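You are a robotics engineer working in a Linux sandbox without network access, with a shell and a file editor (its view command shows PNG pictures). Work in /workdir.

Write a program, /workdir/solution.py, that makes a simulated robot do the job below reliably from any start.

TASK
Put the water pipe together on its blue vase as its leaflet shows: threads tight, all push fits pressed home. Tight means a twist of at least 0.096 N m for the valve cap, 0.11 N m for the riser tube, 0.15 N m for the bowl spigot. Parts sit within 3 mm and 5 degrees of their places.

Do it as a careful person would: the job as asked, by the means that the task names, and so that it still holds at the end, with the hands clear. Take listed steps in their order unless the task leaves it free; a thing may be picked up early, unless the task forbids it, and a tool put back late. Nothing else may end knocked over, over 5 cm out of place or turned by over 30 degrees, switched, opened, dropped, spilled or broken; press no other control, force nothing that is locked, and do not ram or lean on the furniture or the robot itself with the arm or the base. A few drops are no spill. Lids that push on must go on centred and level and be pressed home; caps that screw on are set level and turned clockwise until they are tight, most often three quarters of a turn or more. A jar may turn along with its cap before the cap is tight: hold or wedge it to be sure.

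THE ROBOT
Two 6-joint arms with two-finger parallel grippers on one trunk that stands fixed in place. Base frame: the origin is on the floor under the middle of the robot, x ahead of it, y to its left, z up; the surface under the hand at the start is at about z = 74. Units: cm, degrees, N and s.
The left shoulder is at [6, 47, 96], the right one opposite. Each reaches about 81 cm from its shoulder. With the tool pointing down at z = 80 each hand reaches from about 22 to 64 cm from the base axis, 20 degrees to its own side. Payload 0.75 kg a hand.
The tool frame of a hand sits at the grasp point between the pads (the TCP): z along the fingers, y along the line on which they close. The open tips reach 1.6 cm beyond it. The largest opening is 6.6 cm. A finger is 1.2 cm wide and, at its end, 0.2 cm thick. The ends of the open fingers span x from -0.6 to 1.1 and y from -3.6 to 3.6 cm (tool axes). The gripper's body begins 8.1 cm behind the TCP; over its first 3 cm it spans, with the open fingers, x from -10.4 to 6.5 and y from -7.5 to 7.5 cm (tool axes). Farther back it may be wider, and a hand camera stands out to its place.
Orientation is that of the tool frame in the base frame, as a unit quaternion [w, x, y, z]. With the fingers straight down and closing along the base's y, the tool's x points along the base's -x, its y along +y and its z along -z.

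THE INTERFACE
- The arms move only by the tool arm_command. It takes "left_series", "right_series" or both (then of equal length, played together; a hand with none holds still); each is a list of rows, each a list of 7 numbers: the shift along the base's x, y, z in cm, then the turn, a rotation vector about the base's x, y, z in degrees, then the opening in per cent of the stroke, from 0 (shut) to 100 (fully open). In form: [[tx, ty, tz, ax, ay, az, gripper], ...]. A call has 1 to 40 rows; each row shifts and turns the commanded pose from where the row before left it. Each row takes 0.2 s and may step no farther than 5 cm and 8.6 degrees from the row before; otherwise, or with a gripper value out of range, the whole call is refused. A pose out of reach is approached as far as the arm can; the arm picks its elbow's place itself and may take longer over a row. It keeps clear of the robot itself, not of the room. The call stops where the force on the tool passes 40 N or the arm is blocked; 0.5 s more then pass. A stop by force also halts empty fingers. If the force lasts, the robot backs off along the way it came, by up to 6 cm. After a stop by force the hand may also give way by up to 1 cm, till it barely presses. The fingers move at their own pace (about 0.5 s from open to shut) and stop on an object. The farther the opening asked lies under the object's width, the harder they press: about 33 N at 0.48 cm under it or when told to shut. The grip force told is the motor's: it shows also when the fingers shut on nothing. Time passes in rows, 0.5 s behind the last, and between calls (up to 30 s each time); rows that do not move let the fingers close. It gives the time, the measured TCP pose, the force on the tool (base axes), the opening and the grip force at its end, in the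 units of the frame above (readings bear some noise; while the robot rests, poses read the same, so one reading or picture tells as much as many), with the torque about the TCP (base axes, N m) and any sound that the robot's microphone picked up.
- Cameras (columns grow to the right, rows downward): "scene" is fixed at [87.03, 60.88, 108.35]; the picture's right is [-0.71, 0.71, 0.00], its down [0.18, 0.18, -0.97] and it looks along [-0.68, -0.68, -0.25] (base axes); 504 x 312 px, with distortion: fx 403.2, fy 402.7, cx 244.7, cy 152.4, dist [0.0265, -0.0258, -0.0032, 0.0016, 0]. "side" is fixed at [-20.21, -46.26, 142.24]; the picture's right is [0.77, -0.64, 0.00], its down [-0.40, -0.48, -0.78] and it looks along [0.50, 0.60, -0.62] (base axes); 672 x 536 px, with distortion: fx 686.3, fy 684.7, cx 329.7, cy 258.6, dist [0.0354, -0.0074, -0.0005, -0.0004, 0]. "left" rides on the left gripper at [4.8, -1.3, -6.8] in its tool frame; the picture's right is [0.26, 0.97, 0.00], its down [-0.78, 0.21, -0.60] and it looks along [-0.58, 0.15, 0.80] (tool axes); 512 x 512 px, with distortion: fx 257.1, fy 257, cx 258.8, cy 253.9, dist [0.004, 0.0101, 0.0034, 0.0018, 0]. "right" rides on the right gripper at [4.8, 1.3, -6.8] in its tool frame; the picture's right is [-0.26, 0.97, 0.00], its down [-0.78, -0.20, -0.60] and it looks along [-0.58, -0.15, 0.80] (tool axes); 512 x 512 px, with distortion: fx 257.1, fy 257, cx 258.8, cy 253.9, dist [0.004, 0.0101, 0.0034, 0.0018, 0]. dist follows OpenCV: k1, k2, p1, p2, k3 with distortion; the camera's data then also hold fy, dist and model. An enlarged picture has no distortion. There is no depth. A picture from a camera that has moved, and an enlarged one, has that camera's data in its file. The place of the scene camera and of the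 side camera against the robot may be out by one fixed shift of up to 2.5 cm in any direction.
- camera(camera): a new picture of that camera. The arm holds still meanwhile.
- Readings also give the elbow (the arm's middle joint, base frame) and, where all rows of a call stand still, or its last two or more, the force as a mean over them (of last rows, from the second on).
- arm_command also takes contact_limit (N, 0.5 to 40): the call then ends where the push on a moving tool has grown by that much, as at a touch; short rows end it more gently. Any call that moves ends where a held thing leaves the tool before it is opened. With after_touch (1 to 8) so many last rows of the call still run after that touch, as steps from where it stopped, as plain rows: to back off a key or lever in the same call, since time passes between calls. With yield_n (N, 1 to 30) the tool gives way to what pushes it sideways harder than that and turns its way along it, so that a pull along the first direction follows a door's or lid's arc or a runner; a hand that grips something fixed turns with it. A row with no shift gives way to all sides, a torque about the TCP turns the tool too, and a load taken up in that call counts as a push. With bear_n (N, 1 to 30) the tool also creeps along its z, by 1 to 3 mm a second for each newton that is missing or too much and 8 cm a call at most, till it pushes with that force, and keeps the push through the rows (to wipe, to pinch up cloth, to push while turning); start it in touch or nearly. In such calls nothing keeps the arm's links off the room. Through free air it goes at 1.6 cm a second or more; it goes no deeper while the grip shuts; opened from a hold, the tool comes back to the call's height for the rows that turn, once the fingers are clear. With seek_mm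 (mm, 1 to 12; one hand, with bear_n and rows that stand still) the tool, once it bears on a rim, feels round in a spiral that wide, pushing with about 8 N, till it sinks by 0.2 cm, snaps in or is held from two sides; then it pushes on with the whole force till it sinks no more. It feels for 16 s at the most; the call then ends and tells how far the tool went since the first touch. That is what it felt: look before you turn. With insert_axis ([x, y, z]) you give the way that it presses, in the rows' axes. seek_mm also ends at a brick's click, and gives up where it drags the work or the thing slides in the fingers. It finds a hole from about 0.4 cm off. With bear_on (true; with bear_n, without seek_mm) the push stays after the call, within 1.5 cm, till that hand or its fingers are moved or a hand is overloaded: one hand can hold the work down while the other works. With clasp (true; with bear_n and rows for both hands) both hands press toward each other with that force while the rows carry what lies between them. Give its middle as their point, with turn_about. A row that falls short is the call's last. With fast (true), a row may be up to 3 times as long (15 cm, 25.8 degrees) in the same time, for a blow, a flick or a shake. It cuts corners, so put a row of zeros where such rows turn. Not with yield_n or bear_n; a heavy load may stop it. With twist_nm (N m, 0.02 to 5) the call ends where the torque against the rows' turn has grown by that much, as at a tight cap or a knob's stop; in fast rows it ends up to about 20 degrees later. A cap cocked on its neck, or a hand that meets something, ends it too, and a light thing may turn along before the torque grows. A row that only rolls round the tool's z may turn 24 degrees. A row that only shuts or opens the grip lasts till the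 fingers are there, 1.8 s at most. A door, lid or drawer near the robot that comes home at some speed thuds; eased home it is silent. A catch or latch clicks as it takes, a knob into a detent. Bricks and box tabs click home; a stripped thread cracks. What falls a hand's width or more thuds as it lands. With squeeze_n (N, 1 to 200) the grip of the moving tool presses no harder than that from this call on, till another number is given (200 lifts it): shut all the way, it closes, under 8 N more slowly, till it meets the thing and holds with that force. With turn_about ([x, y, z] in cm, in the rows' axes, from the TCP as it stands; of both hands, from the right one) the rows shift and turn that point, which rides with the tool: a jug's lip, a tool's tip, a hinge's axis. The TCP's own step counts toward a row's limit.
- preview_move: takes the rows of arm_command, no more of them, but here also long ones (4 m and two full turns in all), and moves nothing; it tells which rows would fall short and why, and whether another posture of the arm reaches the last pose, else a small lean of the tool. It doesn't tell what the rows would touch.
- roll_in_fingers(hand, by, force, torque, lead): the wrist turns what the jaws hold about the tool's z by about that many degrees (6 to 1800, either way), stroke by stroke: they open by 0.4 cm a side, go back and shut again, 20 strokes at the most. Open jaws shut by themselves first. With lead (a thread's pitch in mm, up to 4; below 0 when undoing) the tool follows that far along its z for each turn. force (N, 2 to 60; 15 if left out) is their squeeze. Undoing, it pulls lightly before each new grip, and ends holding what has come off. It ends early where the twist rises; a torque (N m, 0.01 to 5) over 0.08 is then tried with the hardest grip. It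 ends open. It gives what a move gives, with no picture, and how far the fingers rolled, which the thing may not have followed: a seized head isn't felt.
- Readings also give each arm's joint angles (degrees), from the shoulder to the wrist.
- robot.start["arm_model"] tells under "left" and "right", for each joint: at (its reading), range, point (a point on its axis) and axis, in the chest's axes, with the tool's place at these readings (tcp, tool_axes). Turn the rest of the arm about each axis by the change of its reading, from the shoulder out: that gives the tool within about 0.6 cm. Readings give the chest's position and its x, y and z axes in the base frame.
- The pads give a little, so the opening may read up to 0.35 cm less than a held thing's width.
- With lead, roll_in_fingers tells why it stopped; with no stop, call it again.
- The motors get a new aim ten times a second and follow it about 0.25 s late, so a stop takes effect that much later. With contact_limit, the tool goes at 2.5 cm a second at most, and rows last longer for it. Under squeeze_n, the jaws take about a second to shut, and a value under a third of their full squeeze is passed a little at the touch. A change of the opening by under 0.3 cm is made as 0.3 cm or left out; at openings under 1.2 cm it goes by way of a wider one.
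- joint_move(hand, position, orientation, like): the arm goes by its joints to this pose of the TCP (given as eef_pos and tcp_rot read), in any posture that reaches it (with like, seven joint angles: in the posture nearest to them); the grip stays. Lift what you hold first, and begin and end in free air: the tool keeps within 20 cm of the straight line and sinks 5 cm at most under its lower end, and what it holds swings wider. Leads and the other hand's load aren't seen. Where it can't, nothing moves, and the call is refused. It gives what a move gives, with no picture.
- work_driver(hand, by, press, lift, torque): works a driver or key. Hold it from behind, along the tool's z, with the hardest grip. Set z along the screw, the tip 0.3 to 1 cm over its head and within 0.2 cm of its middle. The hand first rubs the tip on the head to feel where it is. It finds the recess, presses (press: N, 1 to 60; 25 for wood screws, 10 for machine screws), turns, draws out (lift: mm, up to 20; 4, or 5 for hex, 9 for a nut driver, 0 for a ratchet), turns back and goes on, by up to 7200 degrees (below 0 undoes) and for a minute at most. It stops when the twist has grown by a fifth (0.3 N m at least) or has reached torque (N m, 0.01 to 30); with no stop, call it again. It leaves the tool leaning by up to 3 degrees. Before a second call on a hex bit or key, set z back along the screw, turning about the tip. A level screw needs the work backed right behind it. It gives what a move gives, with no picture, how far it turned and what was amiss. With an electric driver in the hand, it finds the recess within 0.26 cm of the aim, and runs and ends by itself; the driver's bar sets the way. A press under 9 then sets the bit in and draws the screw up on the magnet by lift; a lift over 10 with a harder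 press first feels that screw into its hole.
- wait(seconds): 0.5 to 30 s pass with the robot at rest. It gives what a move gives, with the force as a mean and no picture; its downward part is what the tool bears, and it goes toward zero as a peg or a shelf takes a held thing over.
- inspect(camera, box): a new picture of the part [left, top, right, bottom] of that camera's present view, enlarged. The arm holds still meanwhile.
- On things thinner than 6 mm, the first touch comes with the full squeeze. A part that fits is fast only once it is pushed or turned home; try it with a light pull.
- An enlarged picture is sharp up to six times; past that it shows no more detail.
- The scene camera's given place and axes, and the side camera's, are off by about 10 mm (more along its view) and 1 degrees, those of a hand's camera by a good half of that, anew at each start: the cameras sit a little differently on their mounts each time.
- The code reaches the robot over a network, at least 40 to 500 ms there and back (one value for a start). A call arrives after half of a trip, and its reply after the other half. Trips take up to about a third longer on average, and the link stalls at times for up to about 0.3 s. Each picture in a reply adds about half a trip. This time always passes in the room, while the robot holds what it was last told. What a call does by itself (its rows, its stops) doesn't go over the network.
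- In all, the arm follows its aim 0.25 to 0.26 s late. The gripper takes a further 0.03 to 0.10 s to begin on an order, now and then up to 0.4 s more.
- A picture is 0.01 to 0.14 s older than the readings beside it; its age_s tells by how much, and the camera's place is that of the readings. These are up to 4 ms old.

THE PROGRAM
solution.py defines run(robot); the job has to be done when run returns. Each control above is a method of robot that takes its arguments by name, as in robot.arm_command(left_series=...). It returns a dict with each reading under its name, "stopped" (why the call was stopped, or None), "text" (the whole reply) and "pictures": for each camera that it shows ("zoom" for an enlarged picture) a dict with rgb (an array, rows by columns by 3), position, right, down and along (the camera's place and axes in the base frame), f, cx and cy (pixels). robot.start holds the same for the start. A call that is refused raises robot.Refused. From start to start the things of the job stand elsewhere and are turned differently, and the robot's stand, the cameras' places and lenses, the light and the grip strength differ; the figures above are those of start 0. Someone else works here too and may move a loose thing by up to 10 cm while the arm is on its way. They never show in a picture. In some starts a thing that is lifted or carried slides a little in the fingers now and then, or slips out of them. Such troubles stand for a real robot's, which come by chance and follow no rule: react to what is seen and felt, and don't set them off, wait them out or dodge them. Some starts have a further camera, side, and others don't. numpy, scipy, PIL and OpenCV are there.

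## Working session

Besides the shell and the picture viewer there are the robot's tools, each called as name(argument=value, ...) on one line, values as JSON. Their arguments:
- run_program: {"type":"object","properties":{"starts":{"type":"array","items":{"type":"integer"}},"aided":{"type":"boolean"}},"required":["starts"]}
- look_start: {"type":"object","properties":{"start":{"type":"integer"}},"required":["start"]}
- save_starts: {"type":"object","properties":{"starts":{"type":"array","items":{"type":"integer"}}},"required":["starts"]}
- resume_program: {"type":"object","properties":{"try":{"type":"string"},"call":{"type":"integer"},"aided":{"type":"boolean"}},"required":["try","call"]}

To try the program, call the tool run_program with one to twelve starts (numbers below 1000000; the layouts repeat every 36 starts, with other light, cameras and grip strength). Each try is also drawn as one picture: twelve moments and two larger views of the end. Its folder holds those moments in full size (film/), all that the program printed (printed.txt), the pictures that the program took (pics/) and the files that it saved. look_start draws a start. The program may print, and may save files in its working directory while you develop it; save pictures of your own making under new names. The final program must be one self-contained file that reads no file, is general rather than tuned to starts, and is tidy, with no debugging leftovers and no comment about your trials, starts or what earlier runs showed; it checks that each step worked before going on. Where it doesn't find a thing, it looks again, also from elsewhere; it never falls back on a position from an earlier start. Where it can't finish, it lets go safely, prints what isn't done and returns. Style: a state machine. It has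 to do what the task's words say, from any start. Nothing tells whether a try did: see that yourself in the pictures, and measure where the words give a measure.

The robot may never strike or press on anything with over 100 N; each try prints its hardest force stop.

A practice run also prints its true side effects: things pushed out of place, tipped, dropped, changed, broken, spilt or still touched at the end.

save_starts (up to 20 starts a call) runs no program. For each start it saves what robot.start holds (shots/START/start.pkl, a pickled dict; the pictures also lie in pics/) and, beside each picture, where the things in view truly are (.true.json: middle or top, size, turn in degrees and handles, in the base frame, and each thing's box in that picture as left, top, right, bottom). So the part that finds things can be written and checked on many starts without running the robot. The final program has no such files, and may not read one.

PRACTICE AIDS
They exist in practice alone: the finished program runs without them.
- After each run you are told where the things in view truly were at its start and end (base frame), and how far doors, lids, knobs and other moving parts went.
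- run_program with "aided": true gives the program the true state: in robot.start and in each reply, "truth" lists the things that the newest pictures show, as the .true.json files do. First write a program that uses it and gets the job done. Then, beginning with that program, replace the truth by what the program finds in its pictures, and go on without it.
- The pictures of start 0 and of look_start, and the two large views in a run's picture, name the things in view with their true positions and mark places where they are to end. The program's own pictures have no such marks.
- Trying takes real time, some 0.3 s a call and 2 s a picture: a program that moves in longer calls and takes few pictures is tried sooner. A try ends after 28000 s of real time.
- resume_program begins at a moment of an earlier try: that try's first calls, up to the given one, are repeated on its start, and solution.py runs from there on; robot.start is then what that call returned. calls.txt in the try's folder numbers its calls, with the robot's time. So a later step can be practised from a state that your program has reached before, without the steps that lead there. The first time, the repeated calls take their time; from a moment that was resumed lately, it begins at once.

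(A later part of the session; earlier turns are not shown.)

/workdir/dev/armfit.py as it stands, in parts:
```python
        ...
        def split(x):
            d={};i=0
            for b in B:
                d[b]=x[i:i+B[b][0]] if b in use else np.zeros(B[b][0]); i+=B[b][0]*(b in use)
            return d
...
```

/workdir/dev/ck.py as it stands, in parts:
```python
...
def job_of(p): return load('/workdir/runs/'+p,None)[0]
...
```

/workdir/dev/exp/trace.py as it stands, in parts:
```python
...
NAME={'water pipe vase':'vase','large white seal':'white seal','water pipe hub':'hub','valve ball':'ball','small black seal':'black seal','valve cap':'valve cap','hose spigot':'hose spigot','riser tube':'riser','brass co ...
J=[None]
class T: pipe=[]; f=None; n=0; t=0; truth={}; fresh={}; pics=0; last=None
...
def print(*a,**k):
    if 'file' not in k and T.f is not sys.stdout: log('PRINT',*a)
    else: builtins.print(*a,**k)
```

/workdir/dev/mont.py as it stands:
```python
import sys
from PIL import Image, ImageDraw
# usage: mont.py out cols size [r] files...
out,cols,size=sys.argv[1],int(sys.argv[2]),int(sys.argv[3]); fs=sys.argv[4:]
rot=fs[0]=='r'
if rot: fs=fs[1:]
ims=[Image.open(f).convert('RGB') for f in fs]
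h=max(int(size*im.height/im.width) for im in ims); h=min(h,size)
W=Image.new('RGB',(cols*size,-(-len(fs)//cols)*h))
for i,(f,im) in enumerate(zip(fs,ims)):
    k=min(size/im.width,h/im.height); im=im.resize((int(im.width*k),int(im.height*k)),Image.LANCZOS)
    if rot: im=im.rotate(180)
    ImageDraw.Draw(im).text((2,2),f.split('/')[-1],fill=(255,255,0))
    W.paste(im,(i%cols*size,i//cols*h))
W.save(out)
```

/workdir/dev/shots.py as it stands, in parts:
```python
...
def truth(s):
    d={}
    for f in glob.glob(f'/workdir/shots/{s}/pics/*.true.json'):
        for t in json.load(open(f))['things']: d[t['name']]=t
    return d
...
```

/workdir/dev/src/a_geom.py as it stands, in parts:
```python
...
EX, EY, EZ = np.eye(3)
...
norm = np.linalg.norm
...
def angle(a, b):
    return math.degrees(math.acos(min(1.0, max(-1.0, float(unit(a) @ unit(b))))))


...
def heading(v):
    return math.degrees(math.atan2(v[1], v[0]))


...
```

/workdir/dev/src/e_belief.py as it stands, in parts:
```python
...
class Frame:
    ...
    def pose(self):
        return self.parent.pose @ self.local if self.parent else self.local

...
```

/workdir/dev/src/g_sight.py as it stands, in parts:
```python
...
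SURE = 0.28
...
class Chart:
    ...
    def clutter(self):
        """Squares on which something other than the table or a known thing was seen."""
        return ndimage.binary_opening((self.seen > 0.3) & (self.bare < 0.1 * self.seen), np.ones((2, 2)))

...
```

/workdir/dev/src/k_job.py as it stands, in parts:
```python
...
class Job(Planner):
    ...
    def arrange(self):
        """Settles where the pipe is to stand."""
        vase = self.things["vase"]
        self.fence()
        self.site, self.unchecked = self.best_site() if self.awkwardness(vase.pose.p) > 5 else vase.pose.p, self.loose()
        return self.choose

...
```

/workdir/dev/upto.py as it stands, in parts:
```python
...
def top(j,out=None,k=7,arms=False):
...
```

```bash
cd /workdir/dev; cat lg rg; W=175 ./rg 037_start0 100 156 | grep -v "^[0-9]*    \. " | cut -c1-175; python3 mont.py /tmp/t.png 6 220 $(ls ../runs/037_start0/fit_01[2345]*head.jpg | head -12)
```

```text
#!/bin/bash
# lg run [from-pattern]: compact log
sed -n "/${2:-.}/,\$p" /workdir/runs/$1*/log.txt | sed -e 's/  */ /g' -e 's/\[ /[/g' -e 's/ \]/]/g' -e 's/, / /g' -e 's/ \. arm_//' -e "s/ check//" -e "s/stopped in row/STOP/" -e "s/; the commanded pose is now the measured one//" -e "s/ (\(right\|left\) hand)//" -e "s/hand out of reach approached as far as the arm can//" -e "s/ Mz [-0-9.]*//" -e "s/ y-\?[0-9]*$//" | cut -c1-${W:-190}
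#!/bin/bash
# rg run from to: log lines of a call range
W=${W:-160} /workdir/dev/lg "$1" | awk -v a=$2 -v b=$3 '$1+0>=a && $1+0<=b'
101 l 20 [26.82 24.14 97.82] F [3.1 -3.6 0.1] w 6.6 0.2 
105 sheet 5.06 [58. 17. 74.] 14.0
106 r 21 [37.68 -39.94 96.03] F [-1.6 0. 0.3] w 6.6 0.1 
110 sheet 28.0 [66.8 4. 74.] -4.0
111 l 21 [43.28 31.78 96.64] F [-5.4 0.5 -0.9] w 6.6 0.1 
115 sheet 24.0 [66.8 4. 74.] 0.0
116 r 25 [27.75 -43.61 110.81] F [3.2 0.4 3.9] w 6.6 0.0 
117 l 36 [22.72 2.82 101.19] F [-0.1 7.6 -0.6] w 6.6 0.2 
118 sheet 91.68 [66.8 4. 74.] -4.0
118 STATE arrange white seal 175s cpu 45 241M
118 STATE choose white seal 175s cpu 45 241M
118 STATE make_site white seal 175s cpu 45 241M
118 ERRAND right bead 3.55 [23. -3. 74.3] [0. 1.7] tilts 12.07 12.0
118 STATE take white seal 175s cpu 50 241M
119 r 37 [23.61 -15.78 81.89] F [0.9 1.4 2.1] w 5.31 0.0 
120 r bead ok 0.8 1.0 3 [23.27 -14.89 75.56] t0.2 TRUE [22.6 -15.4 75.5] t0
121 r 7 [23.07 -15.89 79.08] F [0.1 -0.4 2.8] w 5.31 0.1 miss [-0. -1.2 -1.9]
122 r bead ok 0.78 1.0 0 [23.27 -14.9 75.55] t0.1 TRUE [22.6 -15.4 75.5] t0
123 r 5 [22.9 -15.47 77.69] F [1.3 0.3 1.5] w 5.31 0.0 miss [1.6 2.4 0.]
124 r 5 [22.68 -15.73 77.67] F [2.9 3.7 -3.4] w 5.31 0.1 miss [-0.6 -0.4 -0.1]
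125 r 5 [22.59 -15.71 77.1] F [0.3 0.2 2.] w 5.31 0.1 miss [-0.1 -0.5 -0.1]
126 r 1 [22.56 -15.72 77.07] F [1.9 0.6 6.7] w 3.66 32.5 
127 r 8 [22.27 -16.01 81.35] F [0.1 -0.8 -4.2] w 3.66 33.1 miss [-3.1 -3.1 -2.1]
128 r bead ok 0.82 0.96 0 [22.91 -15.23 79.86] t0.8 loc [0.75 0.05 2.84] TRUE [22.2 -15.8 79.8] t1
128 STATE carry white seal 202s cpu 50 241M
128 ERRAND right bead 1.72 [24. -2. 74.3] [0.1 1.7] tilts 12.03 11.75
128 STATE set_down white seal 202s cpu 50 241M
129 l 33 [27.7 41.89 111.14] F [2.9 -1.7 2.5] w 6.6 0.0 
130 r 18 [23.36 -2.74 82.37] F [-3.8 -6. 0.9] w 3.66 32.9 
131 r bead ok 0.81 0.96 0 [23.88 -1.94 80.96] t0.1 loc [0.75 0.05 2.84] TRUE [23.3 -2.5 80.9] t0
132 r 8 [23.82 -2.58 77.72] F [-0.1 2.1 1.6] w 3.66 33.1 miss [4.3 1.8 1.4]
133 r 5 [23.26 -2.65 77.56] F [3.2 6.3 -2.7] w 3.66 33.0 miss [-1.4 1.1 -0.2]
134 r 8 [23.32 -2.82 77.02] F [-3.6 -6.7 5.6] w 3.66 32.8 miss [-0.7 -0.7 1.8]
135 r 1 [23.29 -2.91 76.72] F [-2.5 -6.7 1.3] w 4.77 0.0 
136 r 8 [23.89 -3.26 80.48] F [0.7 0.1 -4.] w 4.77 0.0 miss [-1.8 -0.7 -1.5]
137 r bead ok 0.8 1.0 0 [23.91 -2.06 75.52] t0.1 TRUE [23.3 -2.6 75.5] t0
137 STATE choose white seal 225s cpu 51 241M
137 STATE make_site white seal 225s cpu 51 241M
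137 ERRAND right head 6.42 [45. -7. 74.3] [0. 4.55] tilts 35.94 36.0
137 STATE take white seal 225s cpu 53 241M
138 r 40 [34.27 -17.7 83.8] F [0.9 0.8 2.4] w 6.57 0.0 
139 r head False 0.04 1.0 -1 [31.13 -16.01 76.6] t0.1 TRUE [37.5 -20.9 76.6] t0
140 l 37 [23.6 -7.86 89.48] F [-2.1 5.4 0.6] w 6.6 0.0 
141 l head False 0.12 0.95 -1 [31.13 -16.01 76.6] t0.1 TRUE [37.5 -20.9 76.6] t0
141 PRINT In 'take': the head was not seen where it should be.
141 STATE recover white seal 245s cpu 53 241M
142 r 1 [34.24 -17.8 83.7] F [-0.8 -0.1 1.5] w 6.57 0.1 
143 r 3 [34.17 -17.84 83.58] F [-6.5 -4.4 1.6] w 6.57 0.1 miss [-0.3 -1.4 -0.3]
143 STATE choose white seal 248s cpu 53 241M
143 STATE make_site white seal 248s cpu 53 241M
143 ERRAND right head 6.49 [45. -7. 74.3] [0. 4.55] tilts 36.12 36.0
143 STATE take white seal 248s cpu 54 241M
144 l 37 [28.04 42.02 111.59] F [3.4 -1.8 2.3] w 6.6 0.1 
145 r 31 [29.6 -13.05 83.77] F [-2.5 -6.9 1.2] w 6.57 0.0 
146 r head False 0.05 1.0 -1 [31.13 -16.01 76.6] t0.1 TRUE [37.5 -20.9 76.6] t0
147 l 40 [14.57 -9.41 92.7] F [-0.4 -1.2 2.6] w 6.6 0.1 
148 l 5 [14.58 -9.39 92.65] F [-0.5 -1.1 1.6] w 6.6 0.1 
149 l head None 0.14 0.43 -1 [31.13 -16.01 76.6] t0.1 TRUE [37.5 -20.9 76.6] t0
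149 PRINT In 'take': the head was not seen where it should be.
149 STATE recover white seal 276s cpu 55 241M
150 r 1 [29.63 -12.93 83.77] F [0.2 -4.7 0.3] w 6.57 0.1 
151 r 3 [29.42 -13.06 83.5] F [3.5 8.2 -2.6] w 6.57 0.1 miss [-0.6 -0.6 -1.8]
151 STATE choose white seal 279s cpu 55 241M
151 STATE make_site white seal 279s cpu 55 241M
151 ERRAND left head 6.58 [45. -7. 74.3] [0. 4.55] tilts 36.12 36.0
151 STATE take white seal 279s cpu 55 241M
152 r 29 [27.72 -43.43 110.87] F [3. 0.9 3.1] w 6.57 0.1 
153 l 30 [29.53 -13.31 84.51] F [-1.2 -1. 2.1] w 6.6 0.1 
154 l head False 0.12 0.98 -1 [31.13 -16.01 76.6] t0.1 TRUE [37.5 -20.9 76.6] t0
155 r 31 [36.43 -22.28 82.18] F [-1.5 -6.6 17.6] w 6.39 0.1 
156 r head False 0.09 0.96 -1 [31.13 -16.01 76.6] t0.1 TRUE [37.8 -20.8 76.8] t6
156 PRINT In 'take': the head was not seen where it should be.
156 STATE recover white seal 300s cpu 56 241M
```

View /tmp/t.png

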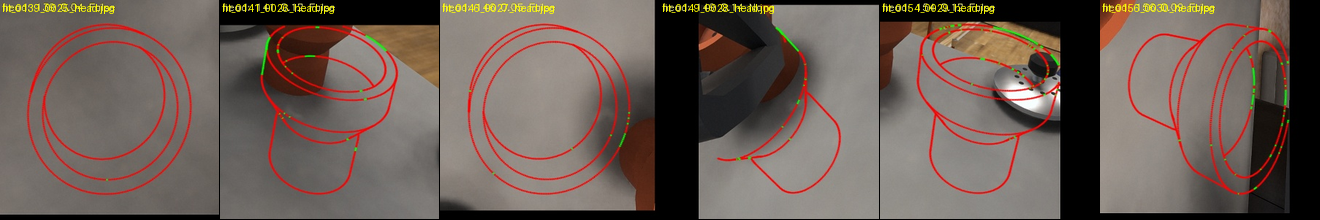

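```bash
cd /workdir/dev; for s in 3 28; do echo == $s; W=130 ./sm 037_start$s | grep -v "STATE\|heard"; done; cat > tv.py <<'E'
"""tv.py run/ck ...: top views"""
from upto import *
def ck(run,n):
    f=[f for f in sorted(glob.glob(f'/workdir/runs/{run}/ck_*'),key=os.path.getmtime) if int(f.split('ck_')[1][:4])<=n][-1]
    j=job_of(f[14:]); j.robot=R(); dry.JJ=J[0]=j; return j
if __name__=='__main__':
    ims=[]
    for a in sys.argv[1:]:
        j=ck(a.split(':')[0],int(a.split(':')[1])); im=top(j,k=6)
        for p in j.chart.spots[j.chart.clutter()]: cv2.circle(im,(int((55-p[1])*6),int((85-p[0])*6)),1,(200,0,200),-1)
        ims.append(im)
    ims+=[0*im]*(len(ims)%2); cv2.imwrite('/tmp/t.png',np.vstack([np.hstack(ims[i:i+2]) for i in range(0,len(ims),2)]))
E
python3 tv.py 037_start3:125 037_start28:135 037_start27:290 037_start14:650
```

```text
== 3
117 ERRAND left bowl spigot 5.79 [42. 14. 74.3] [0. 2.2] tilts 24.02 24.0
126 ERRAND left bowl spigot 2.01 [42. 14. 74.3] [0.02 2.25] tilts 24.03 23.79
133 ERRAND right bead 6.3 [33. 4. 74.3] [0. 1.7] tilts 35.77 36.0
142 ERRAND right bead 2.84 [33. 4. 74.3] [-0.03 1.63] tilts 36.15 35.95
149 ERRAND right ball 6.07 [37. -7. 74.29] [0. 0.8] tilts 23.97 24.0
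158 ERRAND right ball 2.61 [37. -7. 74.29] [-0.05 0.72] tilts 24.08 23.56
165 ERRAND right valve cap 7.0 [53. -32. 74.3] [0. 1.4] tilts 12.07 12.0
174 ERRAND right valve cap 2.25 [41. -31. 74.3] [-0.13 1.44] tilts 12.57 12.07
181 ERRAND right white seal 3.67 [40. -1. 74.3] [2.18 2.15] tilts 12.16 12.0
192 ERRAND right white seal 1.76 [39. -1. 74.3] [2.15 2.01] tilts 11.67 12.0
200 ERRAND right white seal 3.47 [39. -1. 74.3] [2.18 2.15] tilts 12.01 12.0
209 ERRAND right white seal 1.77 [39. -1. 74.3] [2.12 2.32] tilts 12.45 11.97
216 ERRAND right white seal 3.47 [39. -1. 74.3] [2.18 2.15] tilts 12.01 12.0
225 ERRAND right white seal 1.75 [39. -1. 74.3] [2.14 2.33] tilts 12.07 12.29
232 ERRAND right white seal 3.46 [39. -1. 74.3] [2.18 2.15] tilts 12.0 12.0
241 ERRAND right white seal 1.75 [39. -1. 74.3] [2.13 2.09] tilts 12.05 11.79
248 PRINT In 'make_site': no way was found to bring the riser to its place.
250 PRINT Not done: white seal hub ball black seal valve cap hose spigot riser collar bead dish bowl spigot orange seal head lid
== 28
109 ERRAND left white seal 10.72 [38. -15. 74.3] [0. 2.05] tilts 36.12 36.0
119 ERRAND left white seal 4.95 [38. -15. 74.3] [0.04 2.01] tilts 36.74 35.69
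126 ERRAND left lid 2.74 [26. 1. 74.3] [0. 2.8] tilts 0.29 0.0
135 ERRAND left lid 1.57 [26. 1. 74.3] [-0.01 2.77] tilts 0.6 0.13
142 ERRAND left valve cap 1.98 [32. 26. 74.3] [0. 1.4] tilts 0.05 0.0
151 ERRAND left valve cap 0.9 [32. 26. 74.3] [-0.05 1.48] tilts 0.48 0.53
158 ERRAND left lid 2.74 [26. 1. 74.3] [0. 2.8] tilts 0.01 0.0
168 ERRAND left lid 1.61 [26. 1. 74.3] [0.03 2.84] tilts 0.8 0.2
175 ERRAND left lid 2.79 [26. 1. 74.3] [0. 2.8] tilts 0.01 0.0
186 ERRAND left lid 1.64 [26. 1. 74.3] [0.07 2.76] tilts 0.31 0.7
193 ERRAND left lid 2.85 [26. 1. 74.3] [0. 2.8] tilts 0.01 0.0
203 ERRAND left lid 1.56 [26. 1. 74.3] [-0.01 2.67] tilts 0.29 0.44
210 ERRAND left lid 2.76 [26. 1. 74.3] [0. 2.8] tilts 0.01 0.0
220 ERRAND left lid 1.57 [26. 1. 74.3] [0.03 2.84] tilts 0.76 0.36
227 ERRAND left lid 2.74 [26. 1. 74.3] [0. 2.8] tilts 0.01 0.0
236 ERRAND left lid 1.72 [26. 1. 74.3] [-0.11 2.66] tilts 0.68 0.17
243 PRINT In 'make_site': no way was found to bring the hose spigot to its place.
245 PRINT Not done: white seal hub ball black seal valve cap hose spigot riser collar bead dish bowl spigot orange seal head lid
```

View /tmp/t.png

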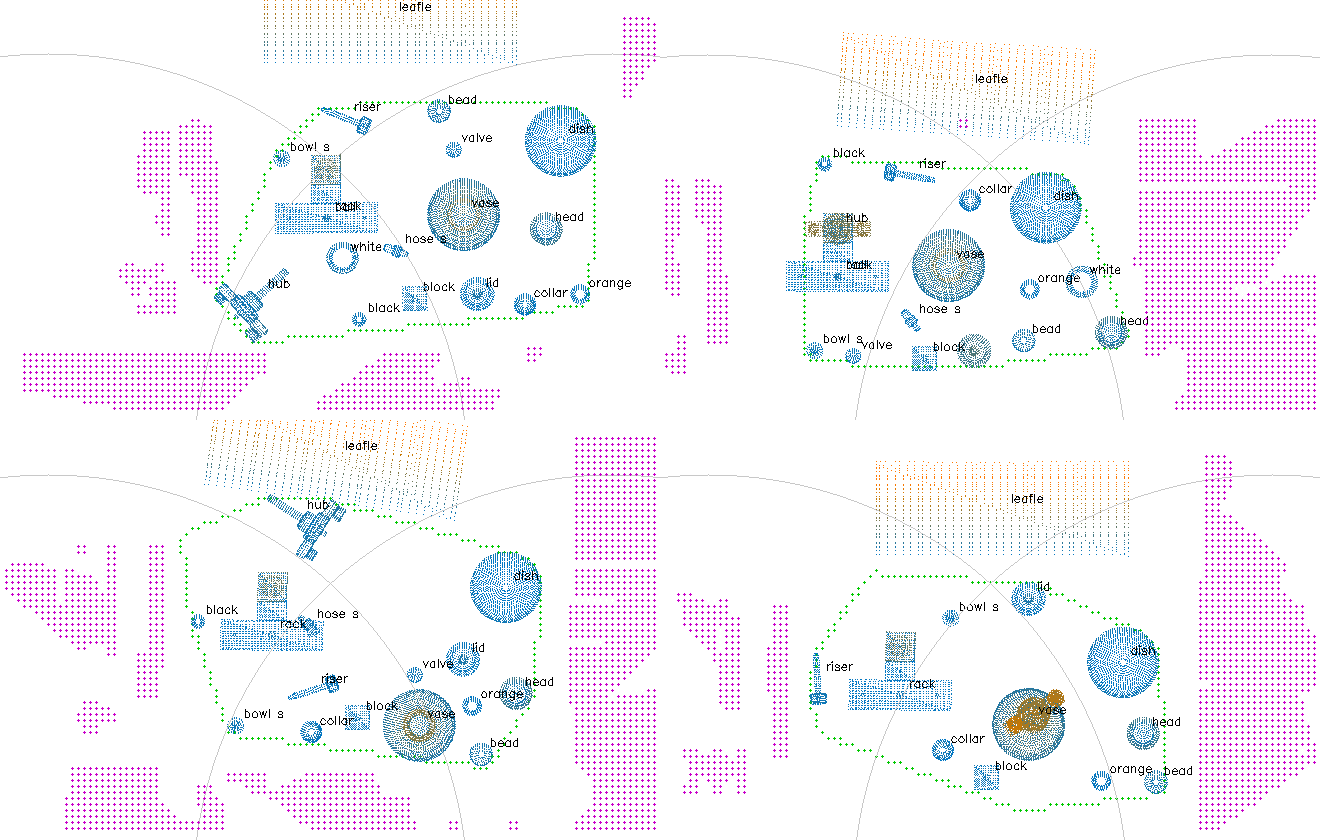

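```bash
cd /workdir/dev; W=150 ./rg 037_start14 170 219 | grep -v "sheet\|STATE \(choose\|recover\|carry\)"; python3 mont.py /tmp/t.png 6 220 $(ls ../runs/037_start14/fit_0{17,18,19,20,21}*vase.jpg | head -18)
```

```text
170 l 4 [29.53 8.94 75.09] F [-5.1 5.6 6.2] w 3.46 33.1 miss [-0.2 -1.4 1.6]
171 l 1 [29.5 8.97 75.06] F [-4.5 6.1 7.4] w 4.48 0.1 
172 l 8 [31.1 10.5 78.31] F [2.3 -2.6 -4.3] w 4.54 0.0 miss [-0.4 -2.1 0.3]
173 l collar ok 0.66 1.0 0 [29.97 7.86 75.31] t0.4 TRUE [29.4 8.3 75.3] t0
173 STATE make_site white seal 222s cpu 49 226M
173 ERRAND right vase 3.3 [35. -7. 74.] [0. 9.4] tilts 11.83 12.0
173 STATE take white seal 222s cpu 52 226M
174 r 26 [40.66 -3.78 89.28] F [-5.4 -6.5 -0.2] w 6.59 0.1 
175 r vase ok 0.6 1.0 0 [41.34 -2.82 79.28] t0.3 TRUE [41.0 -2.2 79.2] t0
176 r 7 [41. -3.17 86.73] F [-4.1 -7.1 0.1] w 6.59 0.1 miss [0.1 -0.4 0.4]
177 r vase ok 0.62 0.89 0 [41.34 -2.84 79.28] t0.3 TRUE [41.0 -2.2 79.2] t0
178 r 5 [41.08 -2.81 85.14] F [-5.9 -7.2 0.3] w 6.59 0.0 miss [-1.3 1.3 -0.]
179 r 4 [41.37 -2.87 84.57] F [-6. -6.2 0.9] w 6.59 0.1 miss [0.5 -0. 0.1]
180 r 1 [41.44 -2.75 84.57] F [-4.2 -3.4 1.1] w 5.09 32.8 
181 r 9 [41.38 -2.81 88.56] F [0.4 -0.9 -9.9] w 5.09 32.8 miss [-0.5 -0.9 -4.9]
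182 r vase ok 0.57 0.81 0 [41.32 -2.99 83.28] t0.6 loc [2.44 -0.03 10.41] TRUE [41.0 -2.3 83.3] t0
182 ERRAND right vase 1.39 [35. -7. 74.] [0.16 9.45] tilts 11.49 12.1
182 STATE set_down white seal 242s cpu 54 226M
183 r 16 [35.07 -6.98 89.6] F [5.9 6.9 -7.1] w 5.09 32.8 
184 r vase ok 0.54 0.81 0 [34.98 -7.01 84.3] t0.2 loc [2.48 -0.07 10.39] TRUE [34.7 -6.4 84.3] t0
185 r 9 [35.4 -6.66 86.2] F [-0.4 0.9 7.3] w 5.09 33.2 miss [2.9 4.1 13.8]
186 r 4 [35.76 -6.65 85.99] F [-0.6 -2.5 14.7] w 5.09 32.6 miss [6.1 3.9 11.7]
187 r 5 [35.94 -6.87 85.77] F [0.6 -3.3 20.8] w 5.15 32.9 miss [8.1 1.7 9.3]
188 r 4 [35.9 -6.87 85.75] F [2.1 -4.3 25.3] w 5.15 32.7 miss [7.7 1.7 9.2]
188 PRINT In 'set_down': the right hand met something on its way.
189 r 8 [32.94 -7.81 86.15] F [0.6 2.2 -6.4] w 5.12 32.5 miss [-22.2 -8.7 -34.6]
189 ERRAND right vase 1.76 [35. -7. 74.] [0.18 9.45] tilts 6.89 12.25
189 STATE set_down white seal 258s cpu 55 226M
190 r 26 [32.57 -7.8 85.58] F [0.6 1.2 -3.3] w 5.12 33.1 
191 r 13 [34.48 -6.85 89.94] F [-6.5 -6.5 -6.2] w 5.12 33.2 
192 r vase ok 0.38 0.96 7 [33.63 -5.91 84.43] t20.8 loc [-0.97 0.07 10.7] TRUE [33.4 -5.6 85.0] t22
193 r 8 [34.42 -6.71 85.62] F [2.4 2. 6.3] w 5.12 33.0 miss [0.4 1.2 6.6]
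194 r 4 [34.92 -7.1 85.37] F [2. -0.6 9.5] w 5.12 33.3 miss [5.3 -3. 4.2]
195 r 5 [34.97 -7.03 85.37] F [-2.2 -10.5 9.1] w 5.12 33.0 miss [5.9 -2.4 4.2]
196 r 5 [35.01 -7.28 85.2] F [4. -4.3 15.7] w 5.12 33.3 miss [6.1 -4.7 2.8]
197 r 5 [35.07 -7.1 85.17] F [0.2 -12.9 15.] w 5.12 33.3 miss [6.9 -3.1 2.2]
198 r 5 [35.01 -7.06 85.16] F [9.3 -3.9 17.6] w 5.12 33.2 miss [6.1 -2.7 2.2]
199 r 6 [35. -6.95 85.14] F [7.4 -9.9 26.5] w 5.12 33.1 miss [6.1 -1.5 9.5]
200 r 1 [33.12 -5.61 84.01] F [1.8 -5.3 13.6] w 6.37 9.6 
201 r 9 [29.83 -3.73 83.88] F [-1.1 -2.3 -1.] w 6.08 0.2 STOP 4: the held thing left the tool 
201 PRINT In 'set_down': the right arm was stopped: STOP 4: the held thing left the tool.
202 r 1 [29.87 -3.65 83.89] F [2.1 3.7 0.7] w 6.59 0.1 
203 r 15 [34.75 -7.31 88.83] F [-0.4 0.9 -4.5] w 6.59 0.0 miss [-0.1 -5.8 -10.3]
203 STATE make_site white seal 287s cpu 56 226M
203 ERRAND right white seal 2.83 fit [2.18 2.15] tilts 0.08 0.0
203 STATE take white seal 287s cpu 57 226M
204 r 31 [34.28 -18.36 81.55] F [4.1 4. -2.6] w 2.5 0.1 
205 r white seal ok 0.82 0.92 0 [32.56 -16.49 75.24] t0.2 TRUE [32.3 -16.0 75.2] t0
206 r 7 [34.13 -18.1 79.46] F [0.7 0.4 2.6] w 2.5 0.0 miss [-0.7 -0.8 -1.4]
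207 r white seal ok 0.79 0.87 0 [32.56 -16.52 75.24] t0.2 TRUE [32.3 -16.0 75.2] t0
208 r 5 [34.24 -18. 77.95] F [-0.1 0.7 2.] w 2.5 0.2 miss [0.3 0.7 -0.3]
209 r 4 [34.24 -18.05 77.52] F [1.5 1.2 2.2] w 2.5 0.1 miss [0.3 0.5 1.3]
210 r 1 [34.23 -18.06 77.49] F [-1. 0. 5.7] w 0.9 32.8 
211 r 8 [34.1 -18.17 81.92] F [0.2 0.5 -4.4] w 0.9 32.7 miss [-0.9 -1.7 -0.6]
212 r white seal ok 0.8 0.78 0 [32.52 -16.67 79.73] t0.9 loc [0.34 2.17 3.42] TRUE [32.3 -16.2 79.8] t1
212 ERRAND right white seal 2.24 fit [2.14 2.25] tilts 0.22 1.01
212 STATE fit white seal 304s cpu 58 226M
213 r 29 [34.37 -8.95 90.43] F [-4.3 -4.8 -1.] w 0.9 32.7 
214 r vase False 0.28 0.61 -1 [35.68 -7.12 79.25] t0.0 TRUE [34.1 -5.8 80.2] t12
214 r white seal ok 0.71 0.78 0 [35.65 -7.15 88.22] t0.1 loc [0.34 2.16 3.42] TRUE [35.4 -6.5 88.2] t0
215 l 34 [31.98 0.61 85.06] F [1.4 -0.3 2.4] w 6.56 0.0 
216 l vase False 0.29 0.71 -1 [35.68 -7.12 79.25] t0.0 TRUE [34.1 -5.8 80.2] t12
216 l white seal False 0.79 0.7 -1 [35.71 -7.05 88.22] t0.1 loc [0.34 2.16 3.42] TRUE [35.4 -6.4 88.3] t0
217 pipe vas?43 [35.68 -7.12] 137 [34.1 -5.8 80.2] 9.0 t12
217 l white seal False 0.8 0.79 -1 [35.71 -7.05 88.22] t0.1 loc [0.34 2.16 3.42] TRUE [35.4 -6.4 88.3] t0
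217 PRINT In 'fit': the vase was not seen where it should be.
218 r 2 [34.27 -8.93 90.47] F [-1.5 -3. -1.9] w 0.9 33.0 miss [-0.7 -0.2 -0.1]
219 l 23 [30.07 8.32 88.44] F [2.8 -3.8 -2.4] w 6.56 0.1 ls: cannot access '../runs/037_start14/fit_020*vase.jpg': No such file or directory
```

View /tmp/t.png

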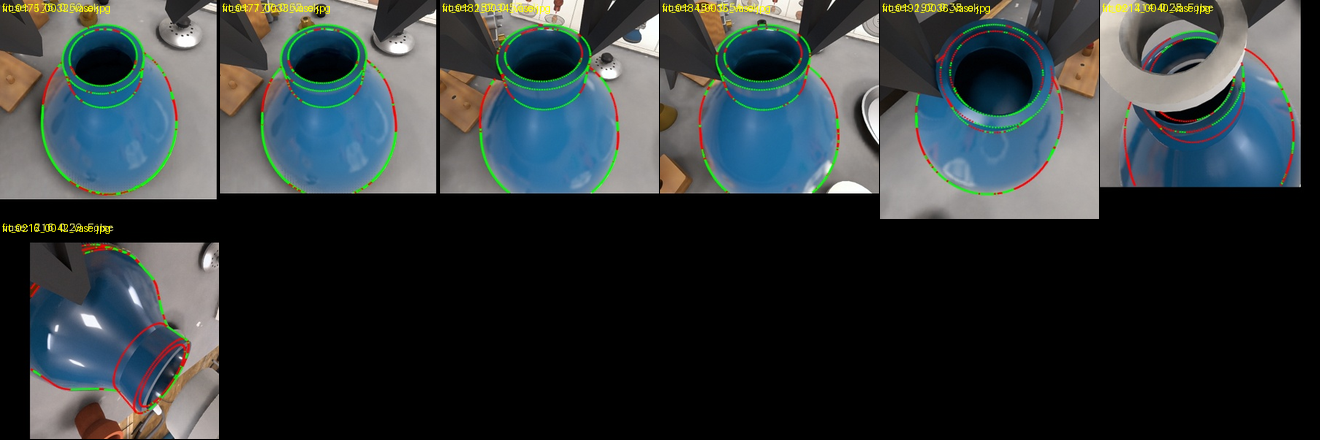

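```bash
cd /workdir/dev; cat > sv.py <<'E'
"""sv.py run: survey result against the truth"""
from tv import *
for d in sorted(glob.glob(f'/workdir/runs/{sys.argv[1]}_start*')):
    s=int(d.split('start')[1]); f=glob.glob(d+'/ck_*arrange.pkl')
    if not f: print(s,'no survey'); continue
    j=job_of(f[0][14:]); Tt={NAME[k]:v for k,v in truth(s%36).items() if k in NAME}
    off=np.median([j.things[n].middle-t['centre'] for n,t in Tt.items()],0); o=[]
    for n,th in j.things.items():
        e=norm(th.middle-off-Tt[n]['centre']) if n in Tt else 0; a=abs(angle(th.pose.axis,EZ)-Tt[n]['tilt']) if n in Tt and n!='ball' else 0
        if e>.5 or a>8 or th.trust<=SURE: o.append(f"{n} e{e:.1f} a{a:.0f} trust {th.trust:.2f}")
    b=j.things['rack'].pose.inv
    print(s,T.n,'leaf',(b@j.things['leaflet'].pose.p)[:2].round(1),round(heading(j.things['leaflet'].pose.R[:,0])),'block',(b@j.things['block'].pose.p)[:2].round(1),o)
E
python3 sv.py 037; grep "FOUND" ../runs/037_start14/log.txt | awk '$1<175' | cut -c1-110 | grep -i "hose\|riser\|lid"; grep -n "STATE arr" ../runs/037_start14/log.txt; cat src/d_vision.py
```

```text
0 118 leaf [ 28.  -17.9] -4 block [-13.5 -14.5] ['black seal e0.6 a0 trust 0.95', 'riser e0.6 a2 trust 0.41', 'dish e0.6 a0 trust 1.65', 'head e0.5 a0 trust 1.06', 'lid e0.7 a0 trust 0.53']
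10 164 leaf [ 33.8 -11.4] 4 block [-13.6 -14.5] ['hose spigot e0.3 a0 trust -0.02']
14 156 leaf [ 31.1 -16.5] 0 block [-13.5 -14.4] ['hose spigot e0.2 a0 trust -0.04', 'riser e0.5 a1 trust 0.99']
17 160 leaf [ 34.1 -14.7] 0 block [-13.6 -14.5] ['white seal e0.9 a0 trust 1.04', 'hub e0.7 a0 trust 0.98', 'ball e0.6 a0 trust 2.00', 'valve cap e0.6 a0 trust 0.91', 'hose spigot e46.3 a90 trust 0.19', 'riser e0.7 a3 trust 0.33', 'orange seal e0.8 a0 trust 0.49', 'head e0.5 a0 trust 1.80', 'lid e0.6 a0 trust 1.62']
20 195 leaf [ 33.5 -21.5] -4 block [-9. 20.] ['white seal e95.5 a0 trust 0.00', 'ball e88.3 a0 trust 0.00', 'hose spigot e0.5 a0 trust -0.02', 'dish e0.8 a0 trust 1.03', 'head e0.9 a0 trust 0.46', 'lid e0.9 a0 trust 0.91']
27 182 leaf [ 30.  -10.4] -8 block [-13.5 -14.5] ['ball e90.9 a0 trust 0.00', 'hose spigot e0.2 a0 trust 0.03']
28 109 leaf [ 31.2 -21.4] -4 block [-13.6 -14.5] ['riser e0.5 a2 trust 0.45']
3 117 leaf [ 33.3 -10.9] 0 block [-13.5 -14.6] []
72   FOUND l riser 0.6 weak 0.51 [41.96 28.28 74.99] t98.5 TRUE [41.2, 29.0, 75.0] t99 y81
73   FOUND l hose spigot 0.55 weak 0.41 [30.88 -5.37 75.04] t90.1 TRUE [30.3, -4.7, 74.9] t90 y-175
85   FOUND r hose spigot 0.51 weak 0.47 [30.69 -5.18 74.95] t89.5 TRUE [30.3, -4.7, 74.9] t90 y-175
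86   FOUND r hose spigot 0.52 weak 0.47 [30.7  -5.19 74.96] t89.6 TRUE [30.3, -4.7, 74.9] t90 y-175
92   FOUND r lid 0.73 weak 0.7 [55.09 -6.55 75.6 ] t0.3 TRUE [54.7, -5.7, 75.6] t0 y-130
103   FOUND r hose spigot 0.5 weak 0.4 [30.7  -5.23 75.1 ] t90.2 TRUE [30.3, -4.7, 74.9] t90 y-175
104   FOUND r hose spigot 0.51 weak 0.41 [30.71 -5.23 75.1 ] t90.2 TRUE [30.3, -4.7, 74.9] t90 y-175
72:156 STATE arrange white seal 191s cpu 46 226M


# ---------------------------------------------------------------- fitting solids to pictures

class View:
    """A picture without distortion. Its pose is the camera's, with x right, y down and z ahead."""

    BINS = 12

    def __init__(self, rgb, f, cx, cy, pose):
        self.rgb, self.f, self.centre, self.pose = rgb, f, np.array([cx, cy], float), pose
        self.size = np.array(rgb.shape[1::-1])
        self.smaller, self.source = {}, None

    @classmethod
    def of(cls, picture):
        rgb, f, cx, cy = np.asarray(picture["rgb"], np.uint8), picture["f"], picture["cx"], picture["cy"]
        if picture.get("dist") is not None:
            lens = np.array([[f, 0, cx], [0, picture.get("fy", f), cy], [0, 0, 1]])
            plain = np.array([[f, 0, cx], [0, f, cy], [0, 0, 1]])
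            maps = cv2.initUndistortRectifyMap(lens, np.array(picture["dist"], float), None, plain,
                                               rgb.shape[1::-1], cv2.CV_32FC1)
            rgb = cv2.remap(rgb, *maps, cv2.INTER_CUBIC, borderMode=cv2.BORDER_REPLICATE)
        axes = np.array([picture["right"], picture["down"], picture["along"]], float).T
        return cls(rgb, f, cx, cy, Pose(Rotation.from_matrix(axes).as_matrix(), picture["position"]))

    def shrunk(self, factor):
        factor = int(np.clip(round(factor), 1, 8))
        if factor > 1 and factor not in self.smaller:
            self.smaller[factor] = View(pooled(self.rgb, factor), self.f / factor,
                                        *((self.centre + 0.5) / factor - 0.5), self.pose)
            self.smaller[factor].source = self.crisp, self.size, factor
        return self.smaller.get(factor, self)

    def project(self, points):
        return self.f * points[..., :2] / np.maximum(points[..., 2:], 0.1) + self.centre

    def ray(self, uv):
        xy = (np.asarray(uv, float) - self.centre) / self.f
        return unit(np.concatenate([xy, np.ones_like(xy[..., :1])], -1))

    def holds(self, uv, margin=2):
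        return ((uv >= margin) & (uv <= self.size - 1 - margin)).all(-1)

    def tone(self):
        """The colours on a scale on which equal contrasts count alike in light and shade."""
        return cv2.GaussianBlur(100 * np.log(self.rgb.astype(np.float32) + 40), (0, 0), 0.7)

    def colour(self):
        """Hue (degrees), saturation and brightness, balanced so that the grey table is neutral and of brightness 1."""
        rgb = cv2.GaussianBlur(self.rgb.astype(np.float32) + 2, (0, 0), 1.0)
        some = rgb[::4, ::4].reshape(-1, 3)
        grey = some[(some.min(1) > 0.8 * some.max(1)) & (some[:, 1] > 0.45 * np.percentile(some[:, 1], 85))]
        table = np.median(grey, 0) if len(grey) > 0.03 * len(some) else np.full(3, 120, np.float32)
        hsv = cv2.cvtColor(rgb / table, cv2.COLOR_RGB2HSV)
        hsv[..., 0] = (hsv[..., 0] + 60) % 360 - 60
        return hsv

    def grain(self):
        """The picture's noise, as the slope that it causes where the picture is smoothest."""
        slope = (self.tone[:, 2:] - self.tone[:, :-2]) / 2
        rough = cv2.blur(((slope - cv2.blur(slope, (7, 7))) ** 2).mean(2), (15, 15))
        return max(math.sqrt(np.percentile(rough[::5, ::5], 25)), 0.1)

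    def crisp(self):
        """The pixels on crisp edges, which soft shadows and highlights lack: rows, columns, clearness, direction."""
        gx, gy = (cv2.Sobel(self.tone, cv2.CV_32F, 1 - k, k, scale=0.125) for k in (0, 1))
        sx, sy = (g - cv2.GaussianBlur(g, (0, 0), 2.5) for g in (gx, gy))
        mean = np.full((1, 3), 1 / 3, np.float32)
        xx, xy, yy, own = (cv2.transform(x, mean) for x in (gx * gx, gx * gy, gy * gy, gx * sx + gy * sy))
        slope = np.sqrt(xx + yy) + 1e-6
        own = np.minimum(1.5 * own / slope, slope)
        v, u = np.nonzero((own > 1.8 * self.grain)[1:-1, 1:-1])
        v, u = v + 1, u + 1
        direction = np.arctan2(*(cv2.blur(x, (3, 3))[v, u] for x in (2 * xy, xx - yy))) / 2
        du, dv = np.round(np.cos(direction)).astype(int), np.round(np.sin(direction)).astype(int)
        ridge = (slope[v, u] >= slope[v + dv, u + du]) & (slope[v, u] >= slope[v - dv, u - du])
        v, u = v[ridge], u[ridge]
        return v, u, 1 / (1 + (2.6 * self.grain / own[v, u]) ** 4 + (0.7 / own[v, u]) ** 2), direction[ridge]

    def response(self):
        """For each edge direction, how clearly each pixel lies on or beside such an edge (0 to 1)."""
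        (v, u, clear, direction), size, factor = self.source or (self.crisp, self.size, 1)
        maps = []
        for k in range(self.BINS):
            full = np.zeros(size[::-1], np.float32)
            full[v, u] = clear * np.maximum(np.cos(2 * direction - 2 * math.pi * k / self.BINS), 0) ** 4
            maps.append(np.tanh(3.5 * factor * cv2.GaussianBlur(pooled(full, factor), (0, 0), 1.0)))
        return np.stack(maps)


def pooled(image, factor):
    h, w = image.shape[0] // factor, image.shape[1] // factor
    return cv2.resize(image[:h * factor, :w * factor], (w, h), interpolation=cv2.INTER_AREA)


def sample(image, uv):
    uv = uv.astype(np.float32)
    return cv2.remap(image, uv[..., 0], uv[..., 1], cv2.INTER_LINEAR, borderMode=cv2.BORDER_REPLICATE)


class Outline:
    """The edges of a shape as a view would show them. Poses are in the camera's frame."""

    def __init__(self, view, shape, pose, blockers=(), spacing=3.0):
        step = spacing * max((pose @ shape.middle)[2], 3.0) / view.f
        place, tangent, _, outline = shape.edges(pose.inv.p, max(step, shape.radius / 70))
        points, tangent = pose @ place, tangent @ pose.R.T
        seen = view.holds(view.project(points)) & (points[:, 2] > 0.5)
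        seen[seen] = ~hidden(points[seen], blockers)
        self.share = seen.mean() if len(seen) else 0.0
        self.points, tangent, self.outer = points[seen], tangent[seen], outline[seen]
        self.uv = view.project(self.points)
        self.normal = unit(view.project(self.points + 0.01 * tangent) - self.uv)[:, ::-1] * [1, -1]
        self.weight = np.where(self.outer, 1.0, 0.7)
        self.length = len(self.uv) * max(step, shape.radius / 70)
        self.breadth = min(2.5, 0.25 * spacing / step)


def hidden(points, blockers):
    """Which points in the camera's frame lie behind one of these placed shapes."""
    behind = np.zeros(len(points), bool)
    for shape, pose in blockers:
        if not behind.all():
            behind[~behind] = shape.hides(pose.inv @ points[~behind], pose.inv.p)
    return behind


def in_line(shape, pose, other, where):
    a, b = pose @ shape.middle, where @ other.middle
    if norm(b) <= other.radius or norm(a) <= shape.radius:
        return True
    cone = math.degrees(math.asin(shape.radius / norm(a)) + math.asin(other.radius / norm(b)))
    return angle(a, b) < cone and norm(b) - other.radius < norm(a) + shape.radius


def slide(view, outline, reach):
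    """The score of an outline at every shift of up to reach pixels."""
    total = np.zeros((2 * reach + 1, 2 * reach + 1), np.float32)
    bins = np.round(np.arctan2(outline.normal[:, 1], outline.normal[:, 0]) / math.pi * View.BINS).astype(int) % View.BINS
    response, (w, h) = view.response, view.size
    corners = np.round(outline.uv).astype(int) - reach
    for (u, v), k, weight in zip(corners.tolist(), bins.tolist(), outline.weight.tolist()):
        u0, v0, u1, v1 = max(u, 0), max(v, 0), min(u + 2 * reach + 1, w), min(v + 2 * reach + 1, h)
        total[v0 - v:v1 - v, u0 - u:u1 - u] += weight * response[k, v0:v1, u0:u1]
    return total / (outline.weight.sum() + 3.0) * min(1.0, 0.5 + outline.share)


def search(view, shape, pose, reach, blockers=(), keep=1):
    """The best places for a shape within reach cm across the line of sight, as (score, pose)."""
    middle = pose @ shape.middle
    small = view.shrunk(view.f / max(norm(middle), 2.5 * shape.radius) * min(shape.radius, 2.5) / 22)
    outline = Outline(small, shape, pose, blockers, 2.0)
    pixels = int(np.clip(reach * small.f / middle[2], 2, 150))
    score = slide(small, outline, pixels)
    v, u = np.nonzero(score >= cv2.dilate(score, np.ones((7, 7), np.uint8)))
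    value = score[v, u] - 0.04 * ((u - pixels) ** 2 + (v - pixels) ** 2) / pixels ** 2
    found = []
    for i in np.argsort(-value)[:keep]:
        ray = small.ray(small.project(middle) + [u[i] - pixels, v[i] - pixels])
        found.append((float(value[i]), pose.turned(swing(middle, ray), np.zeros(3))))
    return found


def edges_near(view, outline, reach, most=5):
    """For each outline point, the offsets (pixels) of the clearest edges along its normal, and their clearness."""
    steps = np.arange(-reach - 4, reach + 5)
    across = outline.uv[:, None] + outline.normal[:, None] * steps[:, None]
    along = outline.normal[:, None, ::-1] * [1, -1]
    lines = [sample(view.tone, across + k * along) for k in outline.breadth * np.array([-1, -0.5, 0, 0.5, 1])]
    mean = sum(lines) / 5
    rise = (mean[:, 2:] - mean[:, :-2]) / 2
    slope = np.sqrt((rise ** 2).mean(2))
    low, mid, high = slope[:, 2:-4], slope[:, 3:-3] + 1e-6, slope[:, 4:-2]
    own = np.clip(mid - (rise[:, 3:-3] * (rise[:, :-6] + rise[:, 6:])).mean(2) / (2 * mid), 1e-3, mid + 1e-3)
    askew = (((lines[4] - lines[0])[:, 4:-4] / (2 * outline.breadth)) ** 2).mean(2)
    clear = ((mid >= low) & (mid > high)) / (1 + (2.0 * view.grain / own) ** 4 + 0.35 / own + 8 * askew / mid ** 2)
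    offset = steps[4:-4] + np.clip(0.5 * (high - low) / np.maximum(2 * mid - low - high, 1e-6), -0.5, 0.5)
    best = np.argsort(-clear * np.exp(-0.3 * (offset / reach) ** 2), 1)[:, :most]
    return np.take_along_axis(offset, best, 1), np.take_along_axis(clear, best, 1)


class Fit:
    """A shape drawn onto the edges of a view, starting from a guess whose covariance is doubt (cm, degrees)."""

    def __init__(self, view, shape, guess, blockers, doubt, begin=None):
        self.view, self.shape, self.pose, self.blockers = view, shape, begin or guess, blockers
        self.score, self.share, self.root, self.rest = 0.0, 0.0, np.zeros((6, 6)), np.zeros(6)
        prior = np.linalg.inv(doubt)
        size = view.f / max((guess @ shape.middle)[2], 3.0) * min(shape.radius, 2.5)
        self.fine = max(1.0, size / 110)
        for width in (size / 18, size / 40, size / 80, 0):
            if not self.improve(max(width, self.fine), guess, prior):
                self.score = 0.0
                break

    def improve(self, width, guess, prior):
        outline = self.outline = Outline(self.view, self.shape, self.pose, self.blockers, max(3.0, 1.5 * width))
        if len(outline.uv) < 8:
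            return False
        offset, clear = edges_near(self.view, outline, int(2.5 * width) + 1)
        X, n = outline.points, outline.normal
        pull = np.c_[n, -(n * X[:, :2]).sum(1) / X[:, 2]] * self.view.f / X[:, 2:]
        J = np.c_[pull, np.radians(cross(X - self.pose @ self.shape.middle, pull))]
        strayed = difference(self.pose, guess, self.shape.middle)
        change = np.zeros(6)
        for scale in np.linspace(width, max(0.6 * width, self.fine), 6):
            votes = clear * np.exp(-0.5 * (((J @ change)[:, None] - offset) / scale) ** 2) + 1e-9
            aim = (votes ** 2 * offset).sum(1) / (votes ** 2).sum(1)
            weight = outline.weight * votes.max(1) * min(1.0, 40.0 / len(X)) / (0.7 * scale) ** 2
            H, g = J.T @ (J * weight[:, None]), J.T @ (weight * aim)
            change = np.linalg.solve(H + prior, g - prior @ strayed)
        self.pose = nudged(self.pose, change, self.shape.middle)
        self.agreement = votes.max(1)
        self.score = float((self.agreement * outline.weight).sum() / (outline.weight.sum() + 2.0))
        self.share = outline.share
        self.root = np.linalg.cholesky(H + 1e-6 * np.eye(6)).T
        self.rest = np.linalg.solve(self.root.T, g - H @ change)
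        return True

    def weakest(self):
        """The least agreement among the halves of the outline, and among its lengthwise and crosswise edges."""
        uv = self.outline.uv - self.outline.uv.mean(0)
        axes = np.linalg.svd(uv, full_matrices=False)[2]
        halves = [*(axes @ uv.T > 0), abs(self.outline.normal @ axes[0]) > 0.7]
        return min(self.agreement[part].sum() / (part.sum() + 0.1) for half in halves for part in (half, ~half))

    def misfit(self, pose):
        """Six numbers, in standard deviations, that tell how badly another pose suits the same edges."""
        if self.shape.round:
            pose = spun_like(pose, self.pose)
        return self.root @ difference(pose, self.pose, self.shape.middle) - self.rest


def find(view, shape, guess, blockers, doubt):
    """The best fit of a shape anywhere that the doubt about the guess allows."""
    blockers = [blocker for blocker in blockers if in_line(shape, guess, *blocker)]
    if shape.round:
        spin = np.outer(*[np.r_[0, 0, 0, guess.axis]] * 2)
        doubt = (np.eye(6) - spin) @ doubt @ (np.eye(6) - spin) + 9 * spin
    middle = guess @ shape.middle
    sight, swung = unit(middle), doubt[:3, 3:] @ np.linalg.inv(doubt[3:, 3:])
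    loose = np.sqrt(np.diag(doubt[:3, :3] - 0.97 * swung @ doubt[3:, :3]).max())
    unlike = math.hypot(math.sqrt(sight @ doubt[:3, :3] @ sight) / norm(middle), math.radians(np.diag(doubt)[3:].max() ** 0.5))
    count = int((unlike * max(shape.radius, 2.5) / 0.09) ** 2)
    random, fits = np.random.default_rng(0), []
    for scale in (1.5, 0.4, 0.15, 0.05) if count > 40 else (1.5,):
        changes = random.multivariate_normal(np.zeros(6), scale * doubt, min(count, 24 if scale > 1 else 12))
        along = changes[:, 3:] @ swung.T
        changes[:, :3] = along + np.outer((changes[:, :3] - along) @ sight, sight)
        around = guess if scale > 0.3 else fits[0].pose
        starts = sorted((found for change in [np.zeros(6), *changes] for found in search(
            view, shape, nudged(around, change, shape.middle), 3 * loose * min(scale, 1) ** 0.5, blockers, 2)), key=first)
        fits += [Fit(view, shape, guess, blockers, doubt, pose) for score, pose in starts[-3:] if score >= starts[-1][0] - 0.1]
        fits.sort(key=lambda fit: -fit.score)
        if fits[0].score > 0.62:
            break
    return fits[0]
```

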